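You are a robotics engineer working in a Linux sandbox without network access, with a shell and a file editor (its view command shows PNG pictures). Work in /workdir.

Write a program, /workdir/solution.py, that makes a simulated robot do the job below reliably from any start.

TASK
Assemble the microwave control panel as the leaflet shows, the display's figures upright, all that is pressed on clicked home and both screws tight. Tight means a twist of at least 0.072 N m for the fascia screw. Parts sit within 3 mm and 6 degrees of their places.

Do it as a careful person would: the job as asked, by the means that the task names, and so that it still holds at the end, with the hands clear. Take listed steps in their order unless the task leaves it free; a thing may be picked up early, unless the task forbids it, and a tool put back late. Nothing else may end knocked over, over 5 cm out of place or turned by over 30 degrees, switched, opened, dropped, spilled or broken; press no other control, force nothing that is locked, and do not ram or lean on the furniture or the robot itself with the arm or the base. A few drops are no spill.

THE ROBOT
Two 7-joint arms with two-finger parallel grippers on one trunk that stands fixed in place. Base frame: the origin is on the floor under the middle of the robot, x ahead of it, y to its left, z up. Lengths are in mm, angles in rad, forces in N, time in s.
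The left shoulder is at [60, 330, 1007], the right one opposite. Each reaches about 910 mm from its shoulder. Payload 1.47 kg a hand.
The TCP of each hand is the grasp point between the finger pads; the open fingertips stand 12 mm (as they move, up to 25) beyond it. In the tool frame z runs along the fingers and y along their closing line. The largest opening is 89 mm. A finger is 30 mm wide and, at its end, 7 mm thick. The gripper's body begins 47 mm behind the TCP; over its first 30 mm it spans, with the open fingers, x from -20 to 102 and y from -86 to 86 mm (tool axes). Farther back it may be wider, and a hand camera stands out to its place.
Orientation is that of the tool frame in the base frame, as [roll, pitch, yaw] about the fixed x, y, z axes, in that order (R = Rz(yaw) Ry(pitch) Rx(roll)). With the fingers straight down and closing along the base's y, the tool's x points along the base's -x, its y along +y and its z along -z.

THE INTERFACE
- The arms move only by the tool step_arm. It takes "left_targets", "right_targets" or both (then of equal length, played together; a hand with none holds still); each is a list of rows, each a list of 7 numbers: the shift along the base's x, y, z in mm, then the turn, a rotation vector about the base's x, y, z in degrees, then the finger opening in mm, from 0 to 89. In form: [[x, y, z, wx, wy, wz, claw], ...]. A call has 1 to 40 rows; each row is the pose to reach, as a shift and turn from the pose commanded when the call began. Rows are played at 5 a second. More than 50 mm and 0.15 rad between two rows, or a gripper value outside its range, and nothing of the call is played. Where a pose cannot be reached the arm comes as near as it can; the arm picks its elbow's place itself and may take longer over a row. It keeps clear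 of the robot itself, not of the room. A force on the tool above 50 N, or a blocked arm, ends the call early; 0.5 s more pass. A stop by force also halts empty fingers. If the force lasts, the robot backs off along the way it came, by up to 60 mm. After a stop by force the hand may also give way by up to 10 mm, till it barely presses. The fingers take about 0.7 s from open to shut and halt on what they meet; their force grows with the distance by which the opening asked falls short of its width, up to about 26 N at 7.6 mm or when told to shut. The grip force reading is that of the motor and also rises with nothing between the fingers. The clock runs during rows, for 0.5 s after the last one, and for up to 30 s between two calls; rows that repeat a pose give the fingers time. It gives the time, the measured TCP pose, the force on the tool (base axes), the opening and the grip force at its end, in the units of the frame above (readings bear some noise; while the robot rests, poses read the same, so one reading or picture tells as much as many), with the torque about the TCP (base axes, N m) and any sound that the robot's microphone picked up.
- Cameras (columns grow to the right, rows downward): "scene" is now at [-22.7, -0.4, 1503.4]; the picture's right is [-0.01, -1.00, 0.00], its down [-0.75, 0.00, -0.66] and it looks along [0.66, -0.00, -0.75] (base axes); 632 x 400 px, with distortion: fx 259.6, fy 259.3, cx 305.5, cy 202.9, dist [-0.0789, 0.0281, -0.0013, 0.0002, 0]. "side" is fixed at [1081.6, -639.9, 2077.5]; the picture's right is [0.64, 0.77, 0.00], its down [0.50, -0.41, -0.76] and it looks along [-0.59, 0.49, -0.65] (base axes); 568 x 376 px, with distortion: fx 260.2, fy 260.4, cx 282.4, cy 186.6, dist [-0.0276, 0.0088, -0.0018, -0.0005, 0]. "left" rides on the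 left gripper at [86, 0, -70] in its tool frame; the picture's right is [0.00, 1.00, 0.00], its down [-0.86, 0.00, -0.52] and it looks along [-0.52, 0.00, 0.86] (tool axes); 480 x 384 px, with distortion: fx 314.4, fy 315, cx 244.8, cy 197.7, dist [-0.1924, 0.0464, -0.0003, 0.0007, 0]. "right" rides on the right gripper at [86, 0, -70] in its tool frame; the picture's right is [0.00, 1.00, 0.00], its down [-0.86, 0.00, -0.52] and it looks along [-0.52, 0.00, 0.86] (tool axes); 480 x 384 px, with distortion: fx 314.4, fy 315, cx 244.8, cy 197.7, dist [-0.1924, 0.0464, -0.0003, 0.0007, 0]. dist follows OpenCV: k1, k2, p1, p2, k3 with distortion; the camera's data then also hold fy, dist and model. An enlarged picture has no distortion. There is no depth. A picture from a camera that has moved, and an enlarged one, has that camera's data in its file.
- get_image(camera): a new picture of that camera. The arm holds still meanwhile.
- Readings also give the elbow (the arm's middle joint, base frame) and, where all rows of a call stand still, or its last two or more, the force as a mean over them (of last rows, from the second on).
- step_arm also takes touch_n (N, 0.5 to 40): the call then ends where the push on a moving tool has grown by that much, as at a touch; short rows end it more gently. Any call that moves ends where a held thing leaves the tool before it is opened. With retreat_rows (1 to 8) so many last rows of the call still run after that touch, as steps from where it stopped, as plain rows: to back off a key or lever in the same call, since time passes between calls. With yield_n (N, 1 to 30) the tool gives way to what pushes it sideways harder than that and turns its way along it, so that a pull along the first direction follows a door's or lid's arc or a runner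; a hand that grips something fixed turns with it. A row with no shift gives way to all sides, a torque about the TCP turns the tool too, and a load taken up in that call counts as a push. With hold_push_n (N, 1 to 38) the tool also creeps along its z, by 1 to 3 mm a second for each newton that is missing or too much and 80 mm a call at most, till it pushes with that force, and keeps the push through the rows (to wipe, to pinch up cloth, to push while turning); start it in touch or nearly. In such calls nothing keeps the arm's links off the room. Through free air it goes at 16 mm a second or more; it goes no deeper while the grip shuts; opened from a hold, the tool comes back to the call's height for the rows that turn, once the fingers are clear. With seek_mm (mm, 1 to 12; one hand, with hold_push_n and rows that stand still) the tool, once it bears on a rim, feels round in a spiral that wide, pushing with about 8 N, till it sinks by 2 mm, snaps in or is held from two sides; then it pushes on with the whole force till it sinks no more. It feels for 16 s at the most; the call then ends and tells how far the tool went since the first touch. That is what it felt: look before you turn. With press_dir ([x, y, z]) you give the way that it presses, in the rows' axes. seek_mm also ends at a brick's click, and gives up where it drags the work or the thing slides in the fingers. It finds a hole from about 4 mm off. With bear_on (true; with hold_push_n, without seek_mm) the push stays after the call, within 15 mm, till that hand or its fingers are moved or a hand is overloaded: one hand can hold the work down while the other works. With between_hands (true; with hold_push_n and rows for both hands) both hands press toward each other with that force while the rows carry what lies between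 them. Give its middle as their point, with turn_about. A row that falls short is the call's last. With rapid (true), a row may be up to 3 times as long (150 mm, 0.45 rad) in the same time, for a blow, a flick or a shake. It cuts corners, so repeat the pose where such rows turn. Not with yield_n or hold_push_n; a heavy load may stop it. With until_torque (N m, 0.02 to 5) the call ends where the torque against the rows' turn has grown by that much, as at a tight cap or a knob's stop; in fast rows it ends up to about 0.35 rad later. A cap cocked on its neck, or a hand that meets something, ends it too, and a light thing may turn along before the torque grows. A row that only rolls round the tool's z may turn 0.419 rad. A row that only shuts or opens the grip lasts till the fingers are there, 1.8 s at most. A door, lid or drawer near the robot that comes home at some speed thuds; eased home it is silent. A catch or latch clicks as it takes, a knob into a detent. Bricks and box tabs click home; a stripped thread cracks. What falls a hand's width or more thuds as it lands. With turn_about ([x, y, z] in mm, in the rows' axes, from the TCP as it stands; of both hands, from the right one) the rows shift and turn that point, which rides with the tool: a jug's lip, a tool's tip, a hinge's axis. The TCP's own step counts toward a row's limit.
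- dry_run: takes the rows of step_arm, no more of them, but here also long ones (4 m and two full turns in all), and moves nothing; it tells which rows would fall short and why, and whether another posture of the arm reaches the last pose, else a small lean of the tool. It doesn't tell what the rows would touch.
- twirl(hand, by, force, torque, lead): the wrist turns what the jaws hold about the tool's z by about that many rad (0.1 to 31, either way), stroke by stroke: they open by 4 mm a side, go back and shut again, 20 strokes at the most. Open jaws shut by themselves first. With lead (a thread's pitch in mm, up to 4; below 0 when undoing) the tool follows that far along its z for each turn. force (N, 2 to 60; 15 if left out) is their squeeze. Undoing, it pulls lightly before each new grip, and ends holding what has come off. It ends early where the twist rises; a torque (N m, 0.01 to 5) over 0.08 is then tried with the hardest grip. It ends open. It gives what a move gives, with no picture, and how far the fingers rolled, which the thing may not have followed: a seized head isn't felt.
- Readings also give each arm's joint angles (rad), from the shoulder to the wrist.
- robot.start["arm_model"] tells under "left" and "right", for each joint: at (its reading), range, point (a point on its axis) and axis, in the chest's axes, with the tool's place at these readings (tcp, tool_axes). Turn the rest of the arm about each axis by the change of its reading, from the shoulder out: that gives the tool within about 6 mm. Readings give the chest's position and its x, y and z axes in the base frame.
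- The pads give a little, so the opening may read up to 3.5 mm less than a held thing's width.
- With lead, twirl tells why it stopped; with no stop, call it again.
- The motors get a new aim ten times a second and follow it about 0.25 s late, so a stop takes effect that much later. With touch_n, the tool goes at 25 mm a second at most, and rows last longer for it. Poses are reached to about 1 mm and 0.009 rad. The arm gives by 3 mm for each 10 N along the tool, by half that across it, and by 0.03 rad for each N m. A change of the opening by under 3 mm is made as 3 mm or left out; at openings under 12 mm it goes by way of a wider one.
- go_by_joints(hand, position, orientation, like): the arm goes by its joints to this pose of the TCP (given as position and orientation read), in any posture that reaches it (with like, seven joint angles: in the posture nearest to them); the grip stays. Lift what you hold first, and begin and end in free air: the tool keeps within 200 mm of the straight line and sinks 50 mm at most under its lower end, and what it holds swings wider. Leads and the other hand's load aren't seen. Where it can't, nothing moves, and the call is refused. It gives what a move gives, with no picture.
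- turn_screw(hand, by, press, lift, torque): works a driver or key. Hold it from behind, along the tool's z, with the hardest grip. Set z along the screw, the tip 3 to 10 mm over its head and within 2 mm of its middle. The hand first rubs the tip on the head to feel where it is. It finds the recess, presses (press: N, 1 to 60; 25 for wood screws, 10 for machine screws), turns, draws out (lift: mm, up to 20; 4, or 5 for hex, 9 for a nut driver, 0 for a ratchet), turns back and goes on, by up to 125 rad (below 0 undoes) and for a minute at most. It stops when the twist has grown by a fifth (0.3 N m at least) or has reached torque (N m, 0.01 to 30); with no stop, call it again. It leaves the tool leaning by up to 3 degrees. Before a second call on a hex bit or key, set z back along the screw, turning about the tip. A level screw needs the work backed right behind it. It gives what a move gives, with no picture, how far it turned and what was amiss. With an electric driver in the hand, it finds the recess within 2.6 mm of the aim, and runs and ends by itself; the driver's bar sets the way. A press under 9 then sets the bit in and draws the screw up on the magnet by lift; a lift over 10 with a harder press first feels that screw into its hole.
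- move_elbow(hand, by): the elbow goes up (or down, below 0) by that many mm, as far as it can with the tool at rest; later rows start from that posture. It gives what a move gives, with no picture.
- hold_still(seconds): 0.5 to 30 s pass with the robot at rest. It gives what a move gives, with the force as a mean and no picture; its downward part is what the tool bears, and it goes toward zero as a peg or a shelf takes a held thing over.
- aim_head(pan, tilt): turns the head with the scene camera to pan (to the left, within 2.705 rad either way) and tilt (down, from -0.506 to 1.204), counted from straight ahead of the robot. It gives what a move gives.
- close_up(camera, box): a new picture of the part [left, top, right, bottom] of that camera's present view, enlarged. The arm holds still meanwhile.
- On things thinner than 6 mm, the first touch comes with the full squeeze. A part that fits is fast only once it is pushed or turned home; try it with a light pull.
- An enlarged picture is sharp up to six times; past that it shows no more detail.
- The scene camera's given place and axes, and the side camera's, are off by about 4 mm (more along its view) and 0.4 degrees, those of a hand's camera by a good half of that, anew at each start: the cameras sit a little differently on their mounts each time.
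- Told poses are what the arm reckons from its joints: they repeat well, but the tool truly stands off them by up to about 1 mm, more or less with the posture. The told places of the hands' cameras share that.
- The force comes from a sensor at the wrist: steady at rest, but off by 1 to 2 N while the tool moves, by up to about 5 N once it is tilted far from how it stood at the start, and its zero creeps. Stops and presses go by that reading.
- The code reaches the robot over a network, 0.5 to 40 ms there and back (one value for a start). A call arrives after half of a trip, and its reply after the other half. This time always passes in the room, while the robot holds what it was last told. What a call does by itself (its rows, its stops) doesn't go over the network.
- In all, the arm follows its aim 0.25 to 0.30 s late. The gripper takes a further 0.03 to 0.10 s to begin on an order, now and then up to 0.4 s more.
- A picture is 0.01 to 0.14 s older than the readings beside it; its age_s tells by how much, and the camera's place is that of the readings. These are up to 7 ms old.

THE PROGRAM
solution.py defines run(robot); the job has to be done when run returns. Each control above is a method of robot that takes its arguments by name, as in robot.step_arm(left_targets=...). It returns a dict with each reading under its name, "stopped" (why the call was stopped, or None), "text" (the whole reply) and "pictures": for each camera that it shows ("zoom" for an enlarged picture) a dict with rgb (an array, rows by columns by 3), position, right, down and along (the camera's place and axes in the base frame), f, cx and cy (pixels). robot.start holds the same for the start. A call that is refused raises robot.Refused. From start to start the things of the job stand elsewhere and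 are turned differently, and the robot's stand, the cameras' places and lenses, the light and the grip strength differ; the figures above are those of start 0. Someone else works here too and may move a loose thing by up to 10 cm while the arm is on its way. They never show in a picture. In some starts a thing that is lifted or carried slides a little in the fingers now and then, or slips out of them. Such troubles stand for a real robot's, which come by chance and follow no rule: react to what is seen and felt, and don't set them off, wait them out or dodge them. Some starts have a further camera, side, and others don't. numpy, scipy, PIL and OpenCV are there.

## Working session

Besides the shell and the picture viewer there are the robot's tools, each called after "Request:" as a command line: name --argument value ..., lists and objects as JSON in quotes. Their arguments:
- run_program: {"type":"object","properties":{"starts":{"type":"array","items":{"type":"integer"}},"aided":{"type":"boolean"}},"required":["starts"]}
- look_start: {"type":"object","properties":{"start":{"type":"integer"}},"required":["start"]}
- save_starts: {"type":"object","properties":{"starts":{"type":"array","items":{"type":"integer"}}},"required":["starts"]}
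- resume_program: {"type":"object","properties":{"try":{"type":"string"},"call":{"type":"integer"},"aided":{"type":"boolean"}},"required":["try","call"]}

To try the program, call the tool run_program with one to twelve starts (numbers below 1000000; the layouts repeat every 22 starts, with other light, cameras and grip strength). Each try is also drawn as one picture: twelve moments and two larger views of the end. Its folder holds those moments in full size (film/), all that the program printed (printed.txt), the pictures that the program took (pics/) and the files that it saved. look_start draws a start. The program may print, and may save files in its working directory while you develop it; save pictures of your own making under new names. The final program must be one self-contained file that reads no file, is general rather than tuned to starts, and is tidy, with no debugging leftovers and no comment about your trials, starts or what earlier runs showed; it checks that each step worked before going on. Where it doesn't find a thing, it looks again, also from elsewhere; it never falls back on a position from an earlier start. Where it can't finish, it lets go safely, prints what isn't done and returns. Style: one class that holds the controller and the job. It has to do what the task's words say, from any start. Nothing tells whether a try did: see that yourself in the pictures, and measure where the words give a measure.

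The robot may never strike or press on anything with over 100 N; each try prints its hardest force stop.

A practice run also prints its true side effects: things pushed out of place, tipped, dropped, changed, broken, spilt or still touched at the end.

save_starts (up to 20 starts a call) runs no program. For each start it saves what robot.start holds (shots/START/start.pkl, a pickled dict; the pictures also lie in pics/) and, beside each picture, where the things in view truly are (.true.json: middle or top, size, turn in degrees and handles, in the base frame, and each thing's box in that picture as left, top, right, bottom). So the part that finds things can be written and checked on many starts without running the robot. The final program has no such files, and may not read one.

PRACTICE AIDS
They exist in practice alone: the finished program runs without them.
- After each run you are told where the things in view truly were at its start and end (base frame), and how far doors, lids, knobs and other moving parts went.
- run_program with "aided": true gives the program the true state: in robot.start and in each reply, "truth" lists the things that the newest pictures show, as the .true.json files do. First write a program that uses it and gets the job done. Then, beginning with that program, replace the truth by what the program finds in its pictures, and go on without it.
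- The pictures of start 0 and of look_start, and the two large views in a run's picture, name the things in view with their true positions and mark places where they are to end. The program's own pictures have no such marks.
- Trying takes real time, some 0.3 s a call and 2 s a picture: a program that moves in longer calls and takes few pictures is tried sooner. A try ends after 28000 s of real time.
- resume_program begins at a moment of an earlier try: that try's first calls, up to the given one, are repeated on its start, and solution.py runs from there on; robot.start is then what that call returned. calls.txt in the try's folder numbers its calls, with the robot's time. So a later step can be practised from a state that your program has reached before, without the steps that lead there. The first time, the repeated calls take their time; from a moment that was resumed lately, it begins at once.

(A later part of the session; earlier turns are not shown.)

```bash
cd /workdir; wc -l src/main.py; cat src/main.py | sed -n 1,420p
```

```text
1044 src/main.py
"""Assembles the microwave control panel with two arms and their hand cameras.

Lengths are in mm, angles in degrees and poses are 4 x 4 matrices. A part's frame lies in the middle
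of its underside, with u along it, v across it and z up.
"""
from itertools import product
from types import SimpleNamespace

import cv2
import numpy as np
from numpy.linalg import inv, norm
from scipy.optimize import linear_sum_assignment
from scipy.spatial.transform import Rotation


def shift(x=0.0, y=0.0, z=0.0):
    return motion([x, y, z, 0, 0, 0])


def spin(x=0.0, y=0.0, z=0.0):
    return motion([0, 0, 0, x, y, z])


def motion(six):
    """The pose of a shift and a rotation vector."""
    pose = np.eye(4)
    pose[:3, :3] = cv2.Rodrigues(np.radians(np.array(six[3:], float)))[0]
    pose[:3, 3] = six[:3]
    return pose


def change(start, end):
    """The shift and the rotation vector that lead from one pose to another."""
    turn = Rotation.from_matrix(end[:3, :3] @ start[:3, :3].T).as_rotvec(degrees=True)
    return np.r_[end[:3, 3] - start[:3, 3], turn]


def moved(pose, six):
    """The pose, shifted and turned about its own origin."""
    result = spin(*six[3:]) @ pose
    result[:3, 3] = pose[:3, 3] + six[:3]
    return result


def carry(pose, points):
    return np.asarray(points, float) @ pose[:3, :3].T + pose[:3, 3]


def placed(shape, u, v, z):
    return [(a + u, b + v, c, d, low + z, high + z) for a, b, c, d, low, high in shape]


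# A shape lists blocks as (u, v, half length, half width, bottom, top). A block without a width is
# round, and one without a height is a mark or a hole in a surface.
ENDS = (-1, 1)
STEMS = (-13, 13, 39, 65, 91)
SHAPES = {
    "housing": [(0, 0, 176, 36, 3.3, 10.9)]
    + [(158 * end, 0, 8.5, 24.5, 12, 36.3) for end in ENDS]
    + [(158 * end, 0, 6.45, 22.5, 39.2, 39.2) for end in ENDS]
    + [(158 * end, 0, 2.15, 0, 39.2, 39.2) for end in ENDS]
    + [(138 * end, 14, 2.1, 0, 16.3, 23) for end in ENDS],
    "board": [(0, 0, 146, 22, 0, 1.6), (-11.2, 8.35, 12.9, 10.35, 1.6, 19.3)]
    + [(138 * end, 14, 2.3, 0, 1.6, 1.6) for end in ENDS]
    + [(126 * end, 0, 6, 6, 1.6, 9.6) for end in ENDS]
    + [(126 * end, 0, 3, 0, 9.6, 34.3) for end in ENDS]
    + [(u, -12, 5, 5, 1.6, 5.6) for u in STEMS]
    + [(u, -12, 2.4, 0, 5.6, 32.2) for u in STEMS]
    + [(u, 11, 5.3, 1.8, 1.6, 6.6) for u in (30.85, 68.6)]
    + [(-70, 0, 15.8, 1.9, 1.6, 6.1), (103.3, 12, 2.2, 0, 1.6, 6.6)],
    "fascia": [(0, 0, 170, 28, 0, 29.5), (-70, 0, 29.1, 13.1, 29.5, 29.5)]
    + [(158 * end, 0, 2.6, 0, 29.5, 29.5) for end in ENDS]
    + [(126 * end, 0, 3.95, 0, 29.5, 29.5) for end in ENDS]
    + [(u, -12, 3.46, 0, 29.5, 29.5) for u in STEMS]
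    + [(u, 11.2, 7.9, 1.5, 29.5, 29.5) for u in STEMS],
    "display": [(0, 0, 27.9, 11.9, 0, 22.6)],
    "relay": [(0, 0, 9.9, 6.9, 0, 16.5)],
    "buzzer": [(0, 0, 6.9, 0, 0, 13.5), (0, 0, 1.2, 0, 13.5, 13.5)],
    "knob": [(0, 0, 14.8, 0, 0, 16.4), (0, 0, 12.45, 0, 16.6, 16.6)],
    "button": [(0, 0, 7.65, 0, 0, 11.45)],
    "screw": [(0, 0, 4.4, 0, 14, 16.8), (0, 0, 2.5, 0, 1.5, 14)],
    "block": [(0, 0, 35, 16, 0, 16)],
}

# Colours as (brightness, red over green, blue over green): logarithms, relative to the table's.
PALETTE = [
    ("table", 0, 0, 0), ("table", -0.22, 0, 0), ("dark", -0.6, -0.16, 0), ("dark", -1.1, -0.03, 0),
    ("grey", 0.05, -0.2, 0), ("white", 0.6, -0.19, 0), ("wood", 0, 0.04, -0.37),
    ("orange", -0.15, 0.38, -0.7), ("orange", 0.1, 0.27, -0.35), ("yellow", 0.2, -0.05, -0.85), ("red", -0.15, 0.6, -0.03),
    ("green", -0.35, -0.65, -0.42), ("blue", -0.1, -0.43, 0.38), ("mint", -0.2, -0.55, -0.05),
    ("violet", -0.3, 0, 0.35),
]
TONE = np.float32([[0.1, 1, 0], [0.1, -1, -1], [0.1, 0, 1]])
BUTTONS = ("blue", "yellow", "white", "red", "green")


def kind(shape, colours, side, *, handle=0, floor=3.0, stands=0.0, symmetry=360, push=8, within=3.0):
    """A kind of part: on which side it is looked for first, which block the fingers take and how far
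    above that block's foot they end, how high it stands, the turn that leaves it the same, and the
    push that has to bring it within some height of its seat."""
    return dict(shape=SHAPES[shape], colours=colours, side=side, handle=SHAPES[shape][handle], floor=floor,
                stands=stands, symmetry=symmetry, push=push, within=within, support=[])


KINDS = {
    "housing": kind("housing", ("dark",), 0),
    "board": kind("board", ("green", "mint", "yellow"), 0, handle=1, floor=5.5, stands=10, push=4),
    "fascia": kind("fascia", ("grey", "white"), 0),
    "block": kind("block", ("wood",), -1, symmetry=180),
    "screw": kind("screw", (), -1, floor=-3.2, stands=8, symmetry=15, push=4),
    "display": kind("display", ("dark", "grey", "white", "mint"), 1, push=16),
    "relay": kind("relay", ("orange",), 1, symmetry=180),
    "buzzer": kind("buzzer", ("dark", "grey"), 1, symmetry=15),
    "knob": kind("knob", ("dark", "grey", "white"), 1, symmetry=15, within=5),
    **{colour + " button": kind("button", (colour,), -1, symmetry=15, within=4) for colour in BUTTONS},
}


def new_part(name):
    return SimpleNamespace(name=name, pose=None, **KINDS[name])


# Where the parts belong, in the housing's frame.
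BOARD_SEAT = (0, 0, 16)
BOARD_PARTS = {(-70, 0, 17.6): "display", (103.3, 12, 17.6): "buzzer",
               (30.85, 11, 17.6): "relay", (68.6, 11, 17.6): "relay"}
FASCIA_SEAT = (0, 0, 12)
FASCIA_TOP = 41.5
SCREW_SEATS = {"left": (-158, 0, 32.3), "right": (158, 0, 32.3)}
BUTTON_SEATS = [(u, -12, 43) for u in STEMS]
KNOB_SEATS = [(126 * end, 0, 43.7) for end in ENDS]
BLOCK_HOLES = (-18, 18)
SCREW_TURNS = 7
TIGHT = 0.085

SIDE = {"left": 1, "right": -1}
OTHER = {"left": "right", "right": "left"}
DOWN = [0, 0, -1]
TABLE = 740.0
CRUISE = 885.0
REACH = 640.0
FINGERS_DOWN = spin(z=90) @ spin(x=180)
LOOKOUTS = [("left", 570, 320), ("left", 570, 30), ("right", 570, -250),
            ("right", 640, -60), ("left", 660, 220), ("right", 660, -330), ("left", 520, 420)]
MAP = np.stack(np.meshgrid(np.arange(440, 1000, 2.0), np.arange(-640, 640, 2.0), indexing="ij"), -1)
FLAT = (20, 20, 2, 0, 0, 20)
LENS_SLACK = np.array([2.5, 2.5, 4, 0.25, 0.25, 0.25, 0.005])
TRIES = 5


class PanelAssembler:
    """The robot's controller and the job. A step that did not work raises RuntimeError."""

    def __init__(self, robot):
        self.robot, self.state = robot, dict(robot.start)
        self.aim = {hand: self.pose(hand) for hand in SIDE}
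        self.claw = {hand: min(89.0, self.state[hand + "_opening"]) for hand in SIDE}
        self.optics = {hand: robot.start["pictures"][hand] for hand in SIDE}
        self.mount = {}
        for hand, picture in self.optics.items():
            camera = shift(*picture["position"])
            camera[:3, :3] = Rotation.from_matrix(
                np.c_[picture["right"], picture["down"], picture["along"]]).as_matrix()
            self.mount[hand] = inv(self.aim[hand]) @ camera
        self.lens = {hand: np.zeros(7) for hand in SIDE}
        self.clicks = 0
        self.held = {}
        self.clicked = False
        self.panel = new_part("housing")
        self.names = {BOARD_SEAT: "board", **BOARD_PARTS, **dict.fromkeys(SCREW_SEATS.values(), "screw"),
                      **dict.fromkeys(KNOB_SEATS, "knob")}

    # Moving

    def call(self, control, **arguments):
        reply = getattr(self.robot, control)(**arguments)
        self.state.update(reply)
        self.clicks += any(sound in str(reply.get("heard")) for sound in ("snap", "click"))
        return reply

    def pose(self, hand):
        pose = shift(*self.state[hand + "_position"])
        pose[:3, :3] = Rotation.from_euler("xyz", self.state[hand + "_orientation"]).as_matrix()
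        return pose

    def force(self, hand):
        return np.array(self.state[hand + "_ft_force"], float)

    def play(self, paths, **options):
        """Plays a list of poses for each hand and returns why it stopped early, if it did."""
        rows = {hand + "_targets": [[*change(self.aim[hand], pose).tolist(), float(self.claw[hand])] for pose in path]
                for hand, path in paths.items()}
        stopped = self.call("step_arm", **rows, **options)["stopped"]
        for hand, path in paths.items():
            astray = len(paths) == 1 and norm(change(path[-1], self.pose(hand))[:3]) > 8
            self.aim[hand] = self.pose(hand) if stopped or astray or "hold_push_n" in options else path[-1]
        if self.held and "left the tool" in str(stopped):
            raise RuntimeError("the part slipped out of the fingers")
        return stopped

    @staticmethod
    def way(start, end, step, count=1):
        """Poses on the straight way between two, at most a step apart."""
        six = change(start, end)
        count = max(count, int(np.ceil(max(norm(six[:3]) / step, norm(six[3:]) / 8))))
        return [moved(start, six * index / count) for index in range(1, count + 1)]

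    def glide(self, hand, goal, step=30, **options):
        return self.play({hand: self.way(self.aim[hand], goal, step)}, **options)

    def rise(self, hand, height, step=15):
        self.glide(hand, shift(z=height) @ self.aim[hand], step)

    def grip(self, hand, opening):
        if opening != self.claw[hand]:
            self.claw[hand] = opening
            self.play({hand: [self.aim[hand]] * 2})
        return self.state[hand + "_opening"]

    def roll(self, hand, centre, angle):
        """Rolls the hand about its own axis to an angle from the centre pose."""
        now = inv(centre) @ self.aim[hand]
        angles = np.linspace(np.degrees(np.arctan2(now[1, 0], now[0, 0])), angle, 10)
        self.play({hand: [centre @ spin(z=angle) for angle in angles]})

    def downward(self, hand):
        """The way to press for a straight push: somewhat inward, as the loaded arm bends outward."""
        inward = (60, 330 * SIDE[hand]) - self.aim[hand][:2, 3]
        return [*(0.35 * inward / norm(inward)).tolist(), -1]

    def push(self, hand, force):
        """Presses what is held down with this force, giving way sideways, and eases off again."""
        for newtons in (force, 2)[:1 + (force > 5)]:
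            self.play({hand: [self.aim[hand]] * 10}, hold_push_n=newtons, press_dir=DOWN, yield_n=1)

    def press(self, hand):
        """Presses straight down, harder and harder till something clicks, and eases off again."""
        free, clicks = self.force(hand), self.clicks
        for newtons in (14, 20, 26, 32, 37, 37):
            relief = shift(*(self.force(hand) - free)[:2] / 6)
            self.play({hand: [relief @ self.aim[hand]] * 8}, hold_push_n=newtons, press_dir=self.downward(hand))
            if self.clicks > clicks:
                break
        self.play({hand: [self.aim[hand]] * 8}, hold_push_n=2, press_dir=self.downward(hand))

    @staticmethod
    def stretch(hand, pose):
        """How far the wrist's centre is from the shoulder with the tool at this pose."""
        arm = carry(pose, (0, 0, -247)) - (60, 330 * SIDE[hand], 1007)
        along = arm @ pose[:3, 2]
        return np.hypot(along, norm(arm - along * pose[:3, 2]) - 76)

    @staticmethod
    def twist(hand, pose):
        """How far the hand's camera is turned from facing away from the shoulder."""
        arm = complex(pose[0, 3] - 60, pose[1, 3] - 330 * SIDE[hand])
        return np.angle(complex(-pose[1, 1], pose[0, 1]) / arm, deg=True)

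    def reachable(self, hand, pose):
        return abs(self.twist(hand, pose)) < 125 and all(
            self.stretch(hand, shift(z=height) @ pose) < REACH for height in (0, 45))

    def overhead(self, hand, pose):
        """The pose raised to a height fit for travel, and drawn in as far as the arm needs."""
        pose = shift(z=max(0, CRUISE - pose[2, 3])) @ pose
        while self.stretch(hand, pose) > REACH:
            inward = (60, 330 * SIDE[hand]) - pose[:2, 3]
            pose = shift(*4 * inward / norm(inward)) @ pose
        return pose

    def posture(self, hand, goal):
        """Joint angles that reach the pose with the elbow up."""
        model = self.robot.start["arm_model"][hand]
        limits = np.array(model["range"]) + (0.12, -0.12)
        home = shift(*model["tcp"])
        home[:3, :3] = Rotation.from_matrix(np.array(model["tool_axes"]).T).as_matrix()
        bearing = np.arctan2(goal[1, 3] - 330 * SIDE[hand], goal[0, 3] - 60)
        angles = np.array([-SIDE[hand] * bearing, 0.5, 0, 1.5, 0, 1.0, SIDE[hand] * np.radians(self.twist(hand, goal))])
        for _ in range(60):
            link, points, axes = shift(*self.state["chest position"]), [], []
            for point, axis, turn in zip(np.array(model["point"]), np.array(model["axis"]), angles - model["at"]):
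                points.append(carry(link, point)), axes.append(link[:3, :3] @ axis)
                link = link @ shift(*point) @ spin(*np.degrees(turn) * axis) @ shift(*-point)
            error = change(link @ home, goal) * (1, 1, 1, 3.5, 3.5, 3.5)
            if norm(error) < 0.1:
                break
            slopes = np.c_[np.cross(axes, carry(link, home[:3, 3]) - points), 200 * np.array(axes)].T
            step = slopes.T @ np.linalg.solve(slopes @ slopes.T + 25 * np.eye(6), error)
            angles = np.clip(angles + step * min(1, 0.3 / abs(step).max()), *limits.T)
        return angles.tolist()

    def swing(self, hand, goal):
        """Takes the hand to the place over the goal, high above everything on the table."""
        if self.aim[hand][2, 3] < CRUISE - 5:
            self.glide(hand, self.overhead(hand, self.aim[hand]))
        goal = self.overhead(hand, goal)
        if abs(change(self.aim[hand], goal)).max() < 0.1:
            return
        stopped = self.call("go_by_joints", hand=hand, position=goal[:3, 3].tolist(), like=self.posture(hand, goal),
                            orientation=Rotation.from_matrix(goal[:3, :3]).as_euler("xyz").tolist())["stopped"]
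        self.aim[hand] = self.pose(hand) if stopped else goal
        if stopped:
            raise RuntimeError(f"the {hand} arm stopped on its way: {stopped}")

    def park(self, hand):
        self.swing(hand, shift(430, 480 * SIDE[hand], 1000) @ spin(x=180))

    def travel(self, hand, goal):
        self.park(OTHER[hand])
        self.swing(hand, goal)

    # Seeing

    def look(self, hand, focus=None, radius=None):
        """A picture without distortion of a ball around the focus, or of all that the camera sees."""
        optics, lens = self.optics[hand], self.lens[hand]
        size = np.array(optics["rgb"].shape[1::-1], float)
        middle = half = size / 2
        if focus is not None:
            local = carry(inv(self.pose(hand) @ self.mount[hand]), focus)
            slope = local[:2] / local[2]
            bend = 1 + optics["dist"][0] * (slope @ slope) + optics["dist"][1] * (slope @ slope) ** 2
            half = size * np.clip(radius * optics["f"] / local[2] / size[1], 1 / 12, 1 / 2)
            middle = np.clip(optics["f"] * bend * slope + (optics["cx"], optics["cy"]), half, size - half)
        picture = self.call("close_up", camera=hand, box=np.r_[middle - half, middle + half].tolist())["pictures"]["zoom"]
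        image = picture["rgb"].astype(np.float32)
        image *= 140 / np.percentile(image.mean(2), 90)
        tool, gap = self.pose(hand), self.state[hand + "_opening"] / 2
        blockers = [([(0, (gap + 7) * end, 15, 7, -47, self.fingertips(2 * gap)) for end in ENDS], tool)]
        if hand in self.held:
            blockers.append((self.held[hand].shape, tool @ self.held[hand].in_hand))
        return SimpleNamespace(image=cv2.GaussianBlur(image, (0, 0), 0.5 if half[0] > 150 else 1.0), tool=tool,
                               camera=tool @ self.mount[hand] @ motion(lens[:6]), f=picture["f"] * (1 + lens[6]),
                               centre=np.array([picture["cx"], picture["cy"]]), blockers=blockers, jolt=np.zeros(3))

    def facing(self, hand, focus, distance, axes):
        """The pose with these axes from which the hand's camera looks at the focus."""
        camera = axes @ self.mount[hand]
        return shift(*(focus - distance * camera[:3, 2] - camera[:3, 3])) @ axes

    @staticmethod
    def project(view, camera, points):
        local = carry(inv(camera), points)
        return local[..., :2] / np.maximum(local[..., 2:], 1) * view.f + view.centre

    @staticmethod
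    def sample(image, pixels):
        pixels = pixels.astype(np.float32)
        return cv2.remap(image, pixels[..., 0], pixels[..., 1], cv2.INTER_LINEAR)

    @staticmethod
    def outline(shape, eye):
        """Points on the edges of a shape as seen from the eye, and the edges' directions."""
        lines, rows = [], []
        for u, v, length, width, low, high in shape:
            if width:
                posts = [(u + i * length, v + j * width) for i, j in ((1, 1), (-1, 1), (-1, -1), (1, -1))]
                lines += [((*posts[i - 1], z), (*posts[i], z)) for i in range(4) for z in {low, high}]
            else:
                angle = np.linspace(0, 2 * np.pi, int(10 + 3 * length), endpoint=False)
                cos, sin = np.cos(angle), np.sin(angle)
                rows += [np.c_[u + length * cos, v + length * sin, z + 0 * cos, -sin, cos, 0 * cos]
                         for z in {low, high}]
                way = complex(eye[0] - u, eye[1] - v)
                flanks = np.angle(way) + np.arccos(min(1, length / abs(way))) * np.array(ENDS)
                posts = np.c_[u + length * np.cos(flanks), v + length * np.sin(flanks)]
            lines += [((*post, low), (*post, high)) for post in posts if high - low > 3]
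        for start, end in np.array(lines, float):
            size = norm(end - start)
            steps = np.linspace(0, 1, int(3 + size / (1.5 + size / 100)))[1:-1, None]
            rows.append(np.c_[start + steps * (end - start), (end - start) / size + 0 * steps])
        return np.hsplit(np.vstack(rows), 2)

    @staticmethod
    def hidden(shape, points, eye, give=0.12):
        """Which points the shape hides from the eye."""
        ray = eye - points + 1e-7
        result = np.zeros(len(points), bool)
        for u, v, length, width, low, high in shape:
            if high == low:
                continue
            first = ((u - length + give, v - (width or length) + give, low + give) - points) / ray
            second = ((u + length - give, v + (width or length) - give, high - give) - points) / ray
            near, far = np.minimum(first, second).max(1), np.maximum(first, second).min(1)
            if not width:
                offset, flat = points[:, :2] - (u, v), (ray[:, :2] ** 2).sum(1)
                middle = -(offset * ray[:, :2]).sum(1) / flat
                half = middle ** 2 - ((offset ** 2).sum(1) - (length - give) ** 2) / flat
                half = np.sqrt(np.maximum(half, 0))
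                near, far = np.maximum(near, middle - half), np.minimum(far, middle + half)
            result |= (far > np.maximum(near, 0)) & (near < 1)
        return result

    def visible(self, view, shape, pose):
        """The camera in the part's frame, and the edge points that it sees with their directions."""
        camera = inv(pose) @ view.camera
        eye = camera[:3, 3]
        points, along = self.outline(shape, eye)
        pixels = self.project(view, camera, points)
        across = np.cross(along, points - eye)
        keep = (pixels > 8).all(1) & (pixels < np.array(view.image.shape[1::-1]) - 8).all(1)
        keep &= norm(across, axis=1) > 0.25 * norm(points - eye, axis=1)
        keep[keep] = ~self.hidden(shape, points[keep], eye)
        for blocker, place in view.blockers:
            local = inv(place) @ pose
            keep[keep] = ~self.hidden(blocker, carry(local, points[keep]), carry(local, eye), -1)
        return camera, points[keep], along[keep], across[keep] / norm(across[keep], axis=1)[:, None]

    def search(self, shape, pose, views, span, twist):
        """Shifts and turns the pose over a grid till the shape's edges lie best on the pictures'."""
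        step = max(0.75, span / 10)
        steps = np.arange(-round(span / step), round(span / step) + 1) * step
        offsets = np.array(list(product(steps, steps, [0])))
        seen = [(view, *self.visible(view, shape, pose)) for view in views]
        cloud = np.vstack([entry[2] for entry in seen])
        if len(cloud) < 12:
            return pose
        pivot = cloud.mean(0)
        count = int(np.radians(twist) * norm((cloud - pivot)[:, :2], axis=1).max() / (1.5 * step))
        turns = [shift(*pivot) @ spin(z=angle) @ shift(*-pivot)
```

```bash
cd /workdir; cat src/main.py | sed -n 420,760p
```

```text
        turns = [shift(*pivot) @ spin(z=angle) @ shift(*-pivot)
                 for angle in np.arange(-count, count + 1) * twist / max(count, 1)]
        score = np.zeros((len(turns), len(offsets)))
        for view, camera, points, along, _ in seen:
            if not len(points):
                continue
            points, along = points[::1 + len(cloud) // 500], along[::1 + len(cloud) // 500]
            zoom = min(1, 1.7 / step * norm(points.mean(0) - camera[:3, 3]) / view.f)
            image = cv2.resize(view.image, None, fx=zoom, fy=zoom, interpolation=cv2.INTER_AREA)
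            slope = (cv2.Sobel(image, -1, 1, 0) + 1j * cv2.Sobel(image, -1, 0, 1)) / 8
            field = (slope ** 2).sum(2) / ((abs(slope) ** 2).sum(2) + 12)
            field = cv2.GaussianBlur(np.dstack([field.real, field.imag]), (0, 0), 0.8)
            for row, turn in zip(score, turns):
                pixels = self.project(view, camera, carry(turn, points))
                way = (self.project(view, camera, carry(turn, points + along)) - pixels) @ (1, 1j)
                way = (way / abs(way)) ** 2
                pixels = self.project(view, camera, (carry(turn, points) + offsets[:, None]).reshape(-1, 3))
                found = self.sample(field, (pixels.reshape(len(offsets), -1, 2) + 0.5) * zoom - 0.5)
                row -= found[..., 0] @ way.real + found[..., 1] @ way.imag
        turn, offset = np.unravel_index(score.argmax(), score.shape)
        return pose @ shift(*offsets[offset]) @ turns[turn]

    def edges(self, view, shape, pose, window):
        """For each visible edge point: how far off the picture's edge lies, and how clear it is."""
        camera, points, along, across = self.visible(view, shape, pose)
        if not len(points):
            return camera, points, across, np.zeros(0), np.zeros(0)
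        pixel = norm(points - camera[:3, 3], axis=1).mean() / view.f
        window = max(window, 2.5 * pixel)
        step = max(0.6 * pixel, 0.08)
        reach = np.arange(-int(window / step) - 2, int(window / step) + 3) * step
        probes = points[:, None] + reach[:, None] * across[:, None]
        profile = sum(self.sample(view.image, self.project(view, camera, probes + side * along[:, None]))
                      for side in (-0.4, 0, 0.4)) / 3
        slope = norm(profile[:, 2:] - profile[:, :-2], axis=2) / (2 * step) * max(pixel, 0.15)
        before, here, after = slope[:, :-2], slope[:, 1:-1], slope[:, 2:]
        peaks = here * ((here >= before) & (here > after))
        index = np.argmax(np.sqrt(peaks) * np.exp(-0.7 * (reach[2:-2] / window) ** 2), 1)
        before, here, after, peaks = (values[np.arange(len(index)), index] for values in (before, here, after, peaks))
        fraction = np.clip(0.5 * (before - after) / np.minimum(before - 2 * here + after, -1e-6), -1, 1)
        return camera, points, across, reach[2:-2][index] + step * fraction, np.clip((peaks - 1) / 3, 0, 1)

    def fit(self, shape, pose, views, slack=FLAT, lens=None, pivot=np.eye(4)):
        """Refines a pose on the pictures' edges, and the camera's own errors if a lens is given.

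        Slack tells how far the pose may stray along and about the pivot's axes. Returns the pose and
        the share of the edges that were found, in the free direction where that share is least.
        """
        spread = np.r_[slack, LENS_SLACK * (lens is not None), [0.15 * (len(views) > 1)] * 3 * len(views)]
        state = np.concatenate([np.zeros(13)] + [view.jolt for view in views])
        for window in (2.5, 1.6, 1, 0.7, 0.7):
            rows, gaps, clear = [], [], []
            for index, view in enumerate(views):
                jolt = slice(13 + 3 * index, 16 + 3 * index)
                view = SimpleNamespace(**vars(view))
                view.camera = view.camera @ motion(state[6:12]) @ shift(*state[jolt])
                view.f *= 1 + state[12]
                trial = pose @ pivot @ motion(state[:6]) @ inv(pivot)
                camera, points, across, gap, strength = self.edges(view, shape, trial, window)
                local, normal = carry(inv(camera), points), across @ camera[:3, :3]
                points, across = carry(inv(pivot), points), across @ pivot[:3, :3]
                row = np.zeros((len(points), len(state)))
                row[:, :13] = np.c_[across, np.radians(np.cross(points, across)), -normal,
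                                    -np.radians(np.cross(local, normal)), (normal * local)[:, :2].sum(1)]
                row[:, jolt] = -normal
                rows.append(row), gaps.append(gap), clear.append(strength)
            rows, gaps, clear = np.vstack(rows), np.concatenate(gaps), np.concatenate(clear)
            if len(gaps) < 12:
                return pose, 0.0
            gaps, scaled = gaps + rows @ state, rows * spread
            for _ in range(3):
                weight = 6 * clear / (1 + ((gaps - rows @ state) / (0.45 * window)) ** 2) ** 2
                normal = scaled.T * weight
                state = spread * np.linalg.solve(normal @ scaled + np.eye(len(state)), normal @ gaps)
        if lens is not None:
            lens += state[6:13]
        angles = np.arange(8 if slack[1] >= slack[0] else 1) * np.pi / 8
        ways = (rows[:, :2] @ [np.cos(angles), np.sin(angles)]) ** 2
        found = clear * (abs(gaps - rows @ state) < 0.45)
        return pose @ pivot @ motion(state[:6]) @ inv(pivot), float((found @ ways / (ways.sum(0) + 1)).min())

    def match(self, shape, pose, views, span=8, twist=0, slack=FLAT):
        return self.fit(shape, self.search(shape, pose, views, span, twist), views, slack)

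    def chart(self, view, height):
        """Names the colour of each cell of a map of the table, seen at this height above it."""
        pixels = self.project(view, view.camera, np.dstack([MAP, np.full(MAP.shape[:2], TABLE + height)]))
        seen = self.sample(np.ones(view.image.shape[:2], np.float32), pixels) > 0.99
        tone = np.log(self.sample(view.image, pixels) + 4) @ TONE
        tone -= np.median(tone[seen & (abs(MAP - (690, 20)) < (190, 460)).all(2)], 0)
        bare = (seen & (norm(tone, axis=2) < 0.1)).astype(np.float32)[..., None]
        blurred = cv2.blur(np.dstack([tone * bare, bare]), (41, 41))
        tone -= blurred[..., :3] / (blurred[..., 3:] + 0.02)
        samples = np.array([entry[1:] for entry in PALETTE]) * (0.3, 1, 1)
        nearest = (2 * tone @ samples.T - (samples ** 2).sum(1)).argmax(2)
        return np.where(seen, np.array([entry[0] for entry in PALETTE])[nearest], "")

    def candidates(self, view, shape, colours, count):
        """Poses where a patch of the part's size and colours lies on the table, likeliest first."""
        _, _, length, width, _, height = shape[0]
        names = self.chart(view, 0.75 * height)
        inside, ground = np.isin(names, colours).astype(np.float32), (names == "table").astype(np.float32)
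        size = int(length / 2 + 12)
        cells = 2.0 * np.stack(np.mgrid[-size:size + 1, -size:size + 1], -1)
        yaws = np.arange(-180, 0, min(10, 450 / length)) if width else [-90]
        scores = []
        for yaw in yaws:
            local = cells @ spin(z=yaw)[:2, :2]
            outside = (abs(local) - (length, width)).max(2) if width else norm(local, axis=2) - length
            core, rim = outside < -1, (outside > 2 + 0.15 * height) & (outside < 7 + 0.15 * height)
            scores.append(cv2.filter2D(inside, -1, core / core.sum())
                          * cv2.filter2D(0.5 * (1 - inside + ground), -1, rim / rim.sum()))
        best, poses = np.max(scores, 0), []
        while len(poses) < count and best.max() > 0.3:
            cell = np.unravel_index(best.argmax(), best.shape)
            yaw = yaws[np.argmax([score[cell] for score in scores])]
            poses.append(shift(*MAP[cell], TABLE) @ spin(z=yaw))
            best[norm(MAP - MAP[cell], axis=2) < length + 10] = 0
        return poses

    def is_upright(self, view, pose):
        """Whether the display's figures read along u: the two noughts hold more ink than the 12."""
        cells = np.dstack([*np.mgrid[-22:22.1:0.5, -8:8.1:0.5], np.full((89, 33), SHAPES["display"][0][5])])
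        colour = self.sample(view.image, self.project(view, view.camera, carry(pose, cells)))
        green = colour[..., 1] - colour[..., 0]
        ink = np.maximum(green - np.percentile(green, 55), 0).sum(1)
        return ink[47:].sum() / (ink[:42].sum() + 1e-6)

    # Finding

    def find(self, part):
        """Looks for a part from one lookout after another, and maps the free room around it."""
        _, _, length, width, _, height = part.shape[0]
        for hand, x, y in sorted(LOOKOUTS[:3], key=lambda spot: abs(spot[2] - 300 * part.side)) + LOOKOUTS[3:]:
            self.travel(hand, self.facing(hand, np.array([x, y, TABLE]), 480, spin(y=-36) @ spin(x=180)))
            if hand not in self.held:
                self.grip(hand, 89)
            overview = self.look(hand)
            guesses = self.candidates(overview, part.shape, part.colours, 6)
            for guess in [guess for guess in guesses if part is self.panel or not self.on_panel(guess)][:3]:
                guess = shift(z=part.stands) @ guess
                if length > 100:
                    views = [self.look(hand, carry(guess, (u * length, 0, height)), 62) for u in (-0.8, 0, 0.8)]
                    pose, quality = max((self.match(part.shape, guess @ spin(z=turn), views, 22, 3, (20, 20, 4, 0, 0, 20))
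                                         for turn in (0, 180)), key=lambda result: result[1])
                    pose[2, 3] = guess[2, 3]
                else:
                    views = [self.look(hand, carry(guess, (0, 0, height / 2)), 25 + 0.9 * length)]
                    twist = 90 if length < 2 * width else 14 * bool(width)
                    pose, quality = self.match(part.shape, guess, views, 11, twist, (20, 20, 0, 0, 0, 20))
                if quality < 0.45:
                    continue
                if part.name == "display":
                    ratio = self.is_upright(views[0], pose)
                    if 0.93 < ratio < 1.07:
                        continue
                    pose = pose @ spin(z=180 * (ratio < 1))
                part.pose, part.room, part.view = pose, self.room(overview, part.shape, pose), views[0]
                return part
        raise RuntimeError(f"the {part.name} is nowhere to be seen")

    def find_screw(self):
        """Finds the block, and a screw that stands in it."""
        block, screw, found = self.find(new_part("block")), new_part("screw"), []
        block.view.blockers.append((block.shape, block.pose))
        for u in BLOCK_HOLES:
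            pose = block.pose @ shift(u, 0, screw.stands)
            found.append((self.match(screw.shape, pose, [block.view], 1, 0, (1, 1, 0, 0, 0, 0))[1], u))
        quality, u = max(found)
        if quality < 0.25:
            raise RuntimeError("no screw stands in the block")
        screw.pose, screw.room = block.pose @ shift(u, 0, screw.stands), block.room
        screw.support = placed(block.shape, -u, 0, -screw.stands)
        return screw

    def on_panel(self, pose):
        return (abs(carry(inv(self.panel.pose), pose[:3, 3])[:2]) < (176, 36)).all()

    def room(self, view, shape, pose):
        """How far each cell of the map is from anything but bare table and this part."""
        _, _, length, width, _, height = shape[0]
        local = (MAP - pose[:2, 3]) @ pose[:2, :2]
        outside = (abs(local) - (length, width)).max(2) if width else norm(local, axis=2) - length
        free = (self.chart(view, 12) == "table") | (outside < 3 + 0.3 * height)
        return 2 * cv2.distanceTransform(cv2.medianBlur(free.astype(np.uint8), 3), cv2.DIST_L2, 5)

    def locate(self, hand, shape, pose, hover, focus, radius, slack=FLAT):
        """Measures a thing from two sides on the way to the hovering pose."""
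        self.swing(hand, hover @ spin(z=np.copysign(70, self.twist(hand, hover))))
        views = [self.look(hand, focus, radius)]
        if self.glide(hand, hover):
            raise RuntimeError("the hand did not get to its place")
        views.append(self.look(hand, focus, radius))
        pose, quality = self.match(shape, pose, views, 8, 3 * bool(shape[0][3]), slack)
        if quality < 0.4:
            raise RuntimeError("it is not where it was seen")
        return pose

    def calibrate(self, hand):
        """Learns how the hand's camera sits by looking at the housing's end from many sides."""
        side, views = SIDE[hand], []
        focus = carry(self.panel.pose, (-145 * side, 0, 25))
        for yaw, lean, distance in ((-90, (0, 0), 125), (0, (0, -25), 135), (0, (25 * side, 0), 135),
                                    (90, (0, 0), 125), (70, (0, 0), 230), (-70, (0, 0), 230)):
            self.travel(hand, shift(*focus) @ spin(*lean) @ spin(z=yaw) @ spin(x=180) @ shift(z=-distance))
            views.append(self.look(hand, focus, 46))
        pose = self.search(self.panel.shape, self.panel.pose, views, 10, 3)
        for view in views:
            view.jolt = (pose - self.search(self.panel.shape, pose, [view], 7, 0))[:3, 3] @ view.camera[:3, :3]
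        lens = self.lens[hand].copy()
        pose, quality = self.fit(self.panel.shape, pose, views, FLAT, lens)
        if quality < 0.62:
            raise RuntimeError(f"the {hand} camera's pictures of the housing do not agree")
        self.lens[hand], self.panel.pose = lens, pose

    # Planning a grip

    @staticmethod
    def fingertips(opening):
        """How far the fingertips stand beyond the grasp point."""
        return np.interp(opening, (0, 12, 20, 30, 45, 60, 75, 89), (24.2, 24.8, 25, 24.8, 23.3, 21.2, 17.5, 12))

    def finger_points(self, span, play):
        """Points on the lower fingers, in the tool's frame, opened by this much on each side."""
        return np.array([(x * min(1, 0.87 + back / 45), end * (span / 2 + y * (play + (7 if back < 10 else 14))),
                          self.fingertips(span) - back)
                         for x in np.linspace(-15, 15, 9) for y in (0, 0.25, 0.5, 0.75, 1) for end in ENDS
                         for back in (0, 5, 10, 15, 21, 28, 36)])

    @staticmethod
    def clearance(shape, points):
        """The least distance from the points to the shape's blocks."""
        least = 50.0
        for u, v, length, width, low, high in shape:
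            flat = points[:, :2] - (u, v)
            flat = abs(flat) - (length, width) if width else norm(flat, axis=1)[:, None] - length
            gaps = np.c_[flat, np.maximum(low - points[:, 2], points[:, 2] - high)]
            least = min(least, (norm(np.maximum(gaps, 0), axis=1) + np.minimum(gaps.max(1), 0)).min())
        return least

    def grips(self, part):
        """All ways to hold a part, as (cost, tool's pose in the part's frame, width), cheapest first."""
        u, v, length, width, low, high = part.handle
        ways = []
        for turn, tilt, offset in product(range(0, 360, 90 if width else 15), range(0, 46, 4), (0, 4, 8)):
            span = 2 * (width if width and turn % 180 else length)
            height = part.floor + 13 * np.sin(np.radians(tilt))
            if height - offset * np.tan(np.radians(tilt)) < 0.6 * (high - low) - 2.2:
                tip = shift(u, v, low) @ spin(z=turn) @ shift(0, offset, height) @ spin(x=tilt)
                ways.append((0.15 * (tilt + offset), tip @ FINGERS_DOWN @ shift(z=-self.fingertips(span)), span))
        return sorted(ways, key=lambda way: way[0])

    def plan(self, part, goal):
        """The best hand and grip for taking the part to the goal, or None."""
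        best, least = None, np.inf
        rest = [block for block in part.shape if block != part.handle] if part.name == "board" else []
        for (cost, grip, span), hand in product(self.grips(part), SIDE):
            if cost >= least:
                break
            if not self.reachable(hand, goal @ grip):
                continue
            fingers = carry(grip, self.finger_points(span, 3))
            gap = min(self.clearance(rest, fingers),
                      self.clearance(self.panel.shape, carry(inv(self.panel.pose) @ goal, fingers)))
            cost += max(0, 2.5 - gap) ** 2 + abs(self.twist(hand, goal @ grip)) / 60
            if gap < 0 or cost >= least:
                continue
            for turn in range(0, 360, part.symmetry):
                tool = part.pose @ spin(z=turn) @ grip
                if self.reachable(hand, tool):
                    cells = (carry(tool, self.finger_points(span, 5))[:, :2] - MAP[0, 0]) / 2
                    room = self.sample(part.room, cells[None, :, ::-1])
                    total = cost + 40 * np.clip(1 - room / 6, 0, 1).mean() + abs(self.twist(hand, tool)) / 60
                    if total < least:
                        best, least = SimpleNamespace(hand=hand, grip=grip, span=span, turn=spin(z=turn)), total
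        return best

    def plan_press(self, shape, seat):
        """The best hand, and its pose in the panel's frame, for pressing on the part that was added last."""
        top, others, ways = shift(*seat) @ shift(z=shape[-1][5]), self.panel.shape[:-len(shape)], []
        for hand, turn, tilt in product(SIDE, range(0, 360, 30), range(0, 46, 5)):
            pose = top @ spin(z=turn) @ spin(x=tilt) @ FINGERS_DOWN @ shift(13 * bool(tilt), 0, -self.fingertips(0))
            tool = self.panel.pose @ pose
            if self.reachable(hand, tool):
                gap = self.clearance(others, carry(pose, self.finger_points(0, 0)))
                detour = norm(change(self.aim[hand], tool)[:3]) / 1000 + abs(self.twist(hand, tool)) / 60
                ways.append((0.15 * tilt + max(0, 6 - gap) ** 2 + detour, hand, pose))
        if not ways:
            raise RuntimeError("no hand reaches the part")
        return min(ways, key=lambda way: way[0])[1:]

    # Handling a part with one hand

    def pick(self, part, plan):
        hand = plan.hand
        self.park(OTHER[hand])
        self.grip(hand, plan.span + 10)
        hover = shift(z=45) @ part.pose @ plan.turn @ plan.grip
        part.pose = self.locate(hand, part.shape + part.support, part.pose, hover, carry(part.pose, (0, 0, 12)),
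                                22 + 0.7 * part.shape[0][2]) @ plan.turn
        goal = part.pose @ plan.grip
        above = shift(z=40) @ goal
        if self.play({hand: self.way(self.aim[hand], above, 10) + self.way(above, goal, 5)}, touch_n=4):
            raise RuntimeError(f"the fingers met something over the {part.name}")
        if abs(self.grip(hand, 0) - plan.span) > 2.5:
            self.grip(hand, plan.span + 10)
            raise RuntimeError(f"the fingers did not get the {part.name}")
        part.in_hand, part.span = inv(self.pose(hand)) @ part.pose, plan.span
        part.in_hand[1, 3] = inv(plan.grip)[1, 3]
        self.held[hand] = part
        self.measure_held(hand, carried=False)
        self.rise(hand, 45)

    def measure_held(self, hand, carried):
        """Measures how the part sits in the fingers: shutting shifts it along their pads, and while
        it is carried it may slide down."""
        part = self.held[hand]
        _, _, size, _, _, height = part.shape[0]
        view = self.look(hand, carry(self.pose(hand) @ part.in_hand, (0, 0, height / 2)), 14 + 0.8 * size)
        view.blockers.pop()
        pads = inv(part.in_hand) @ shift(z=18)
        pivot = shift(*pads[:3, 3]) @ spin(z=np.degrees(np.arctan2(-pads[0, 1], pads[1, 1])))
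        slack = (0.4, 0.3, 3, 0.3, 2, 0.5) if carried else (2, 0.3, 0.5, 0.3, 2, 0.5)
        fits = [self.fit(part.shape, view.tool @ part.in_hand @ shift(z=-slide), [view], slack, pivot=pivot)
                for slide in range(0, 9 if carried else 1, 2)]
        pose, quality = max(fits, key=lambda result: result[1])
        if quality < 0.3:
            raise RuntimeError(f"the {part.name} does not sit right in the fingers")
        part.in_hand = inv(view.tool) @ pose

    def release(self, hand):
        self.grip(hand, self.held.pop(hand).span + 6)
        self.rise(hand, 36)

    def lower(self, hand, goal, start=14):
        """Lets the hand down onto the goal till it bears, which it must not do above the start height."""
        over, near = shift(z=self.aim[hand][2, 3] - goal[2, 3]) @ goal, shift(z=start) @ goal
        if self.play({hand: self.way(self.aim[hand], over, 10) + self.way(over, near, 5)}, touch_n=4):
            raise RuntimeError(f"the {hand} hand met something on its way down")
        return self.glide(hand, shift(z=-5) @ goal, 1.5, touch_n=3)
```

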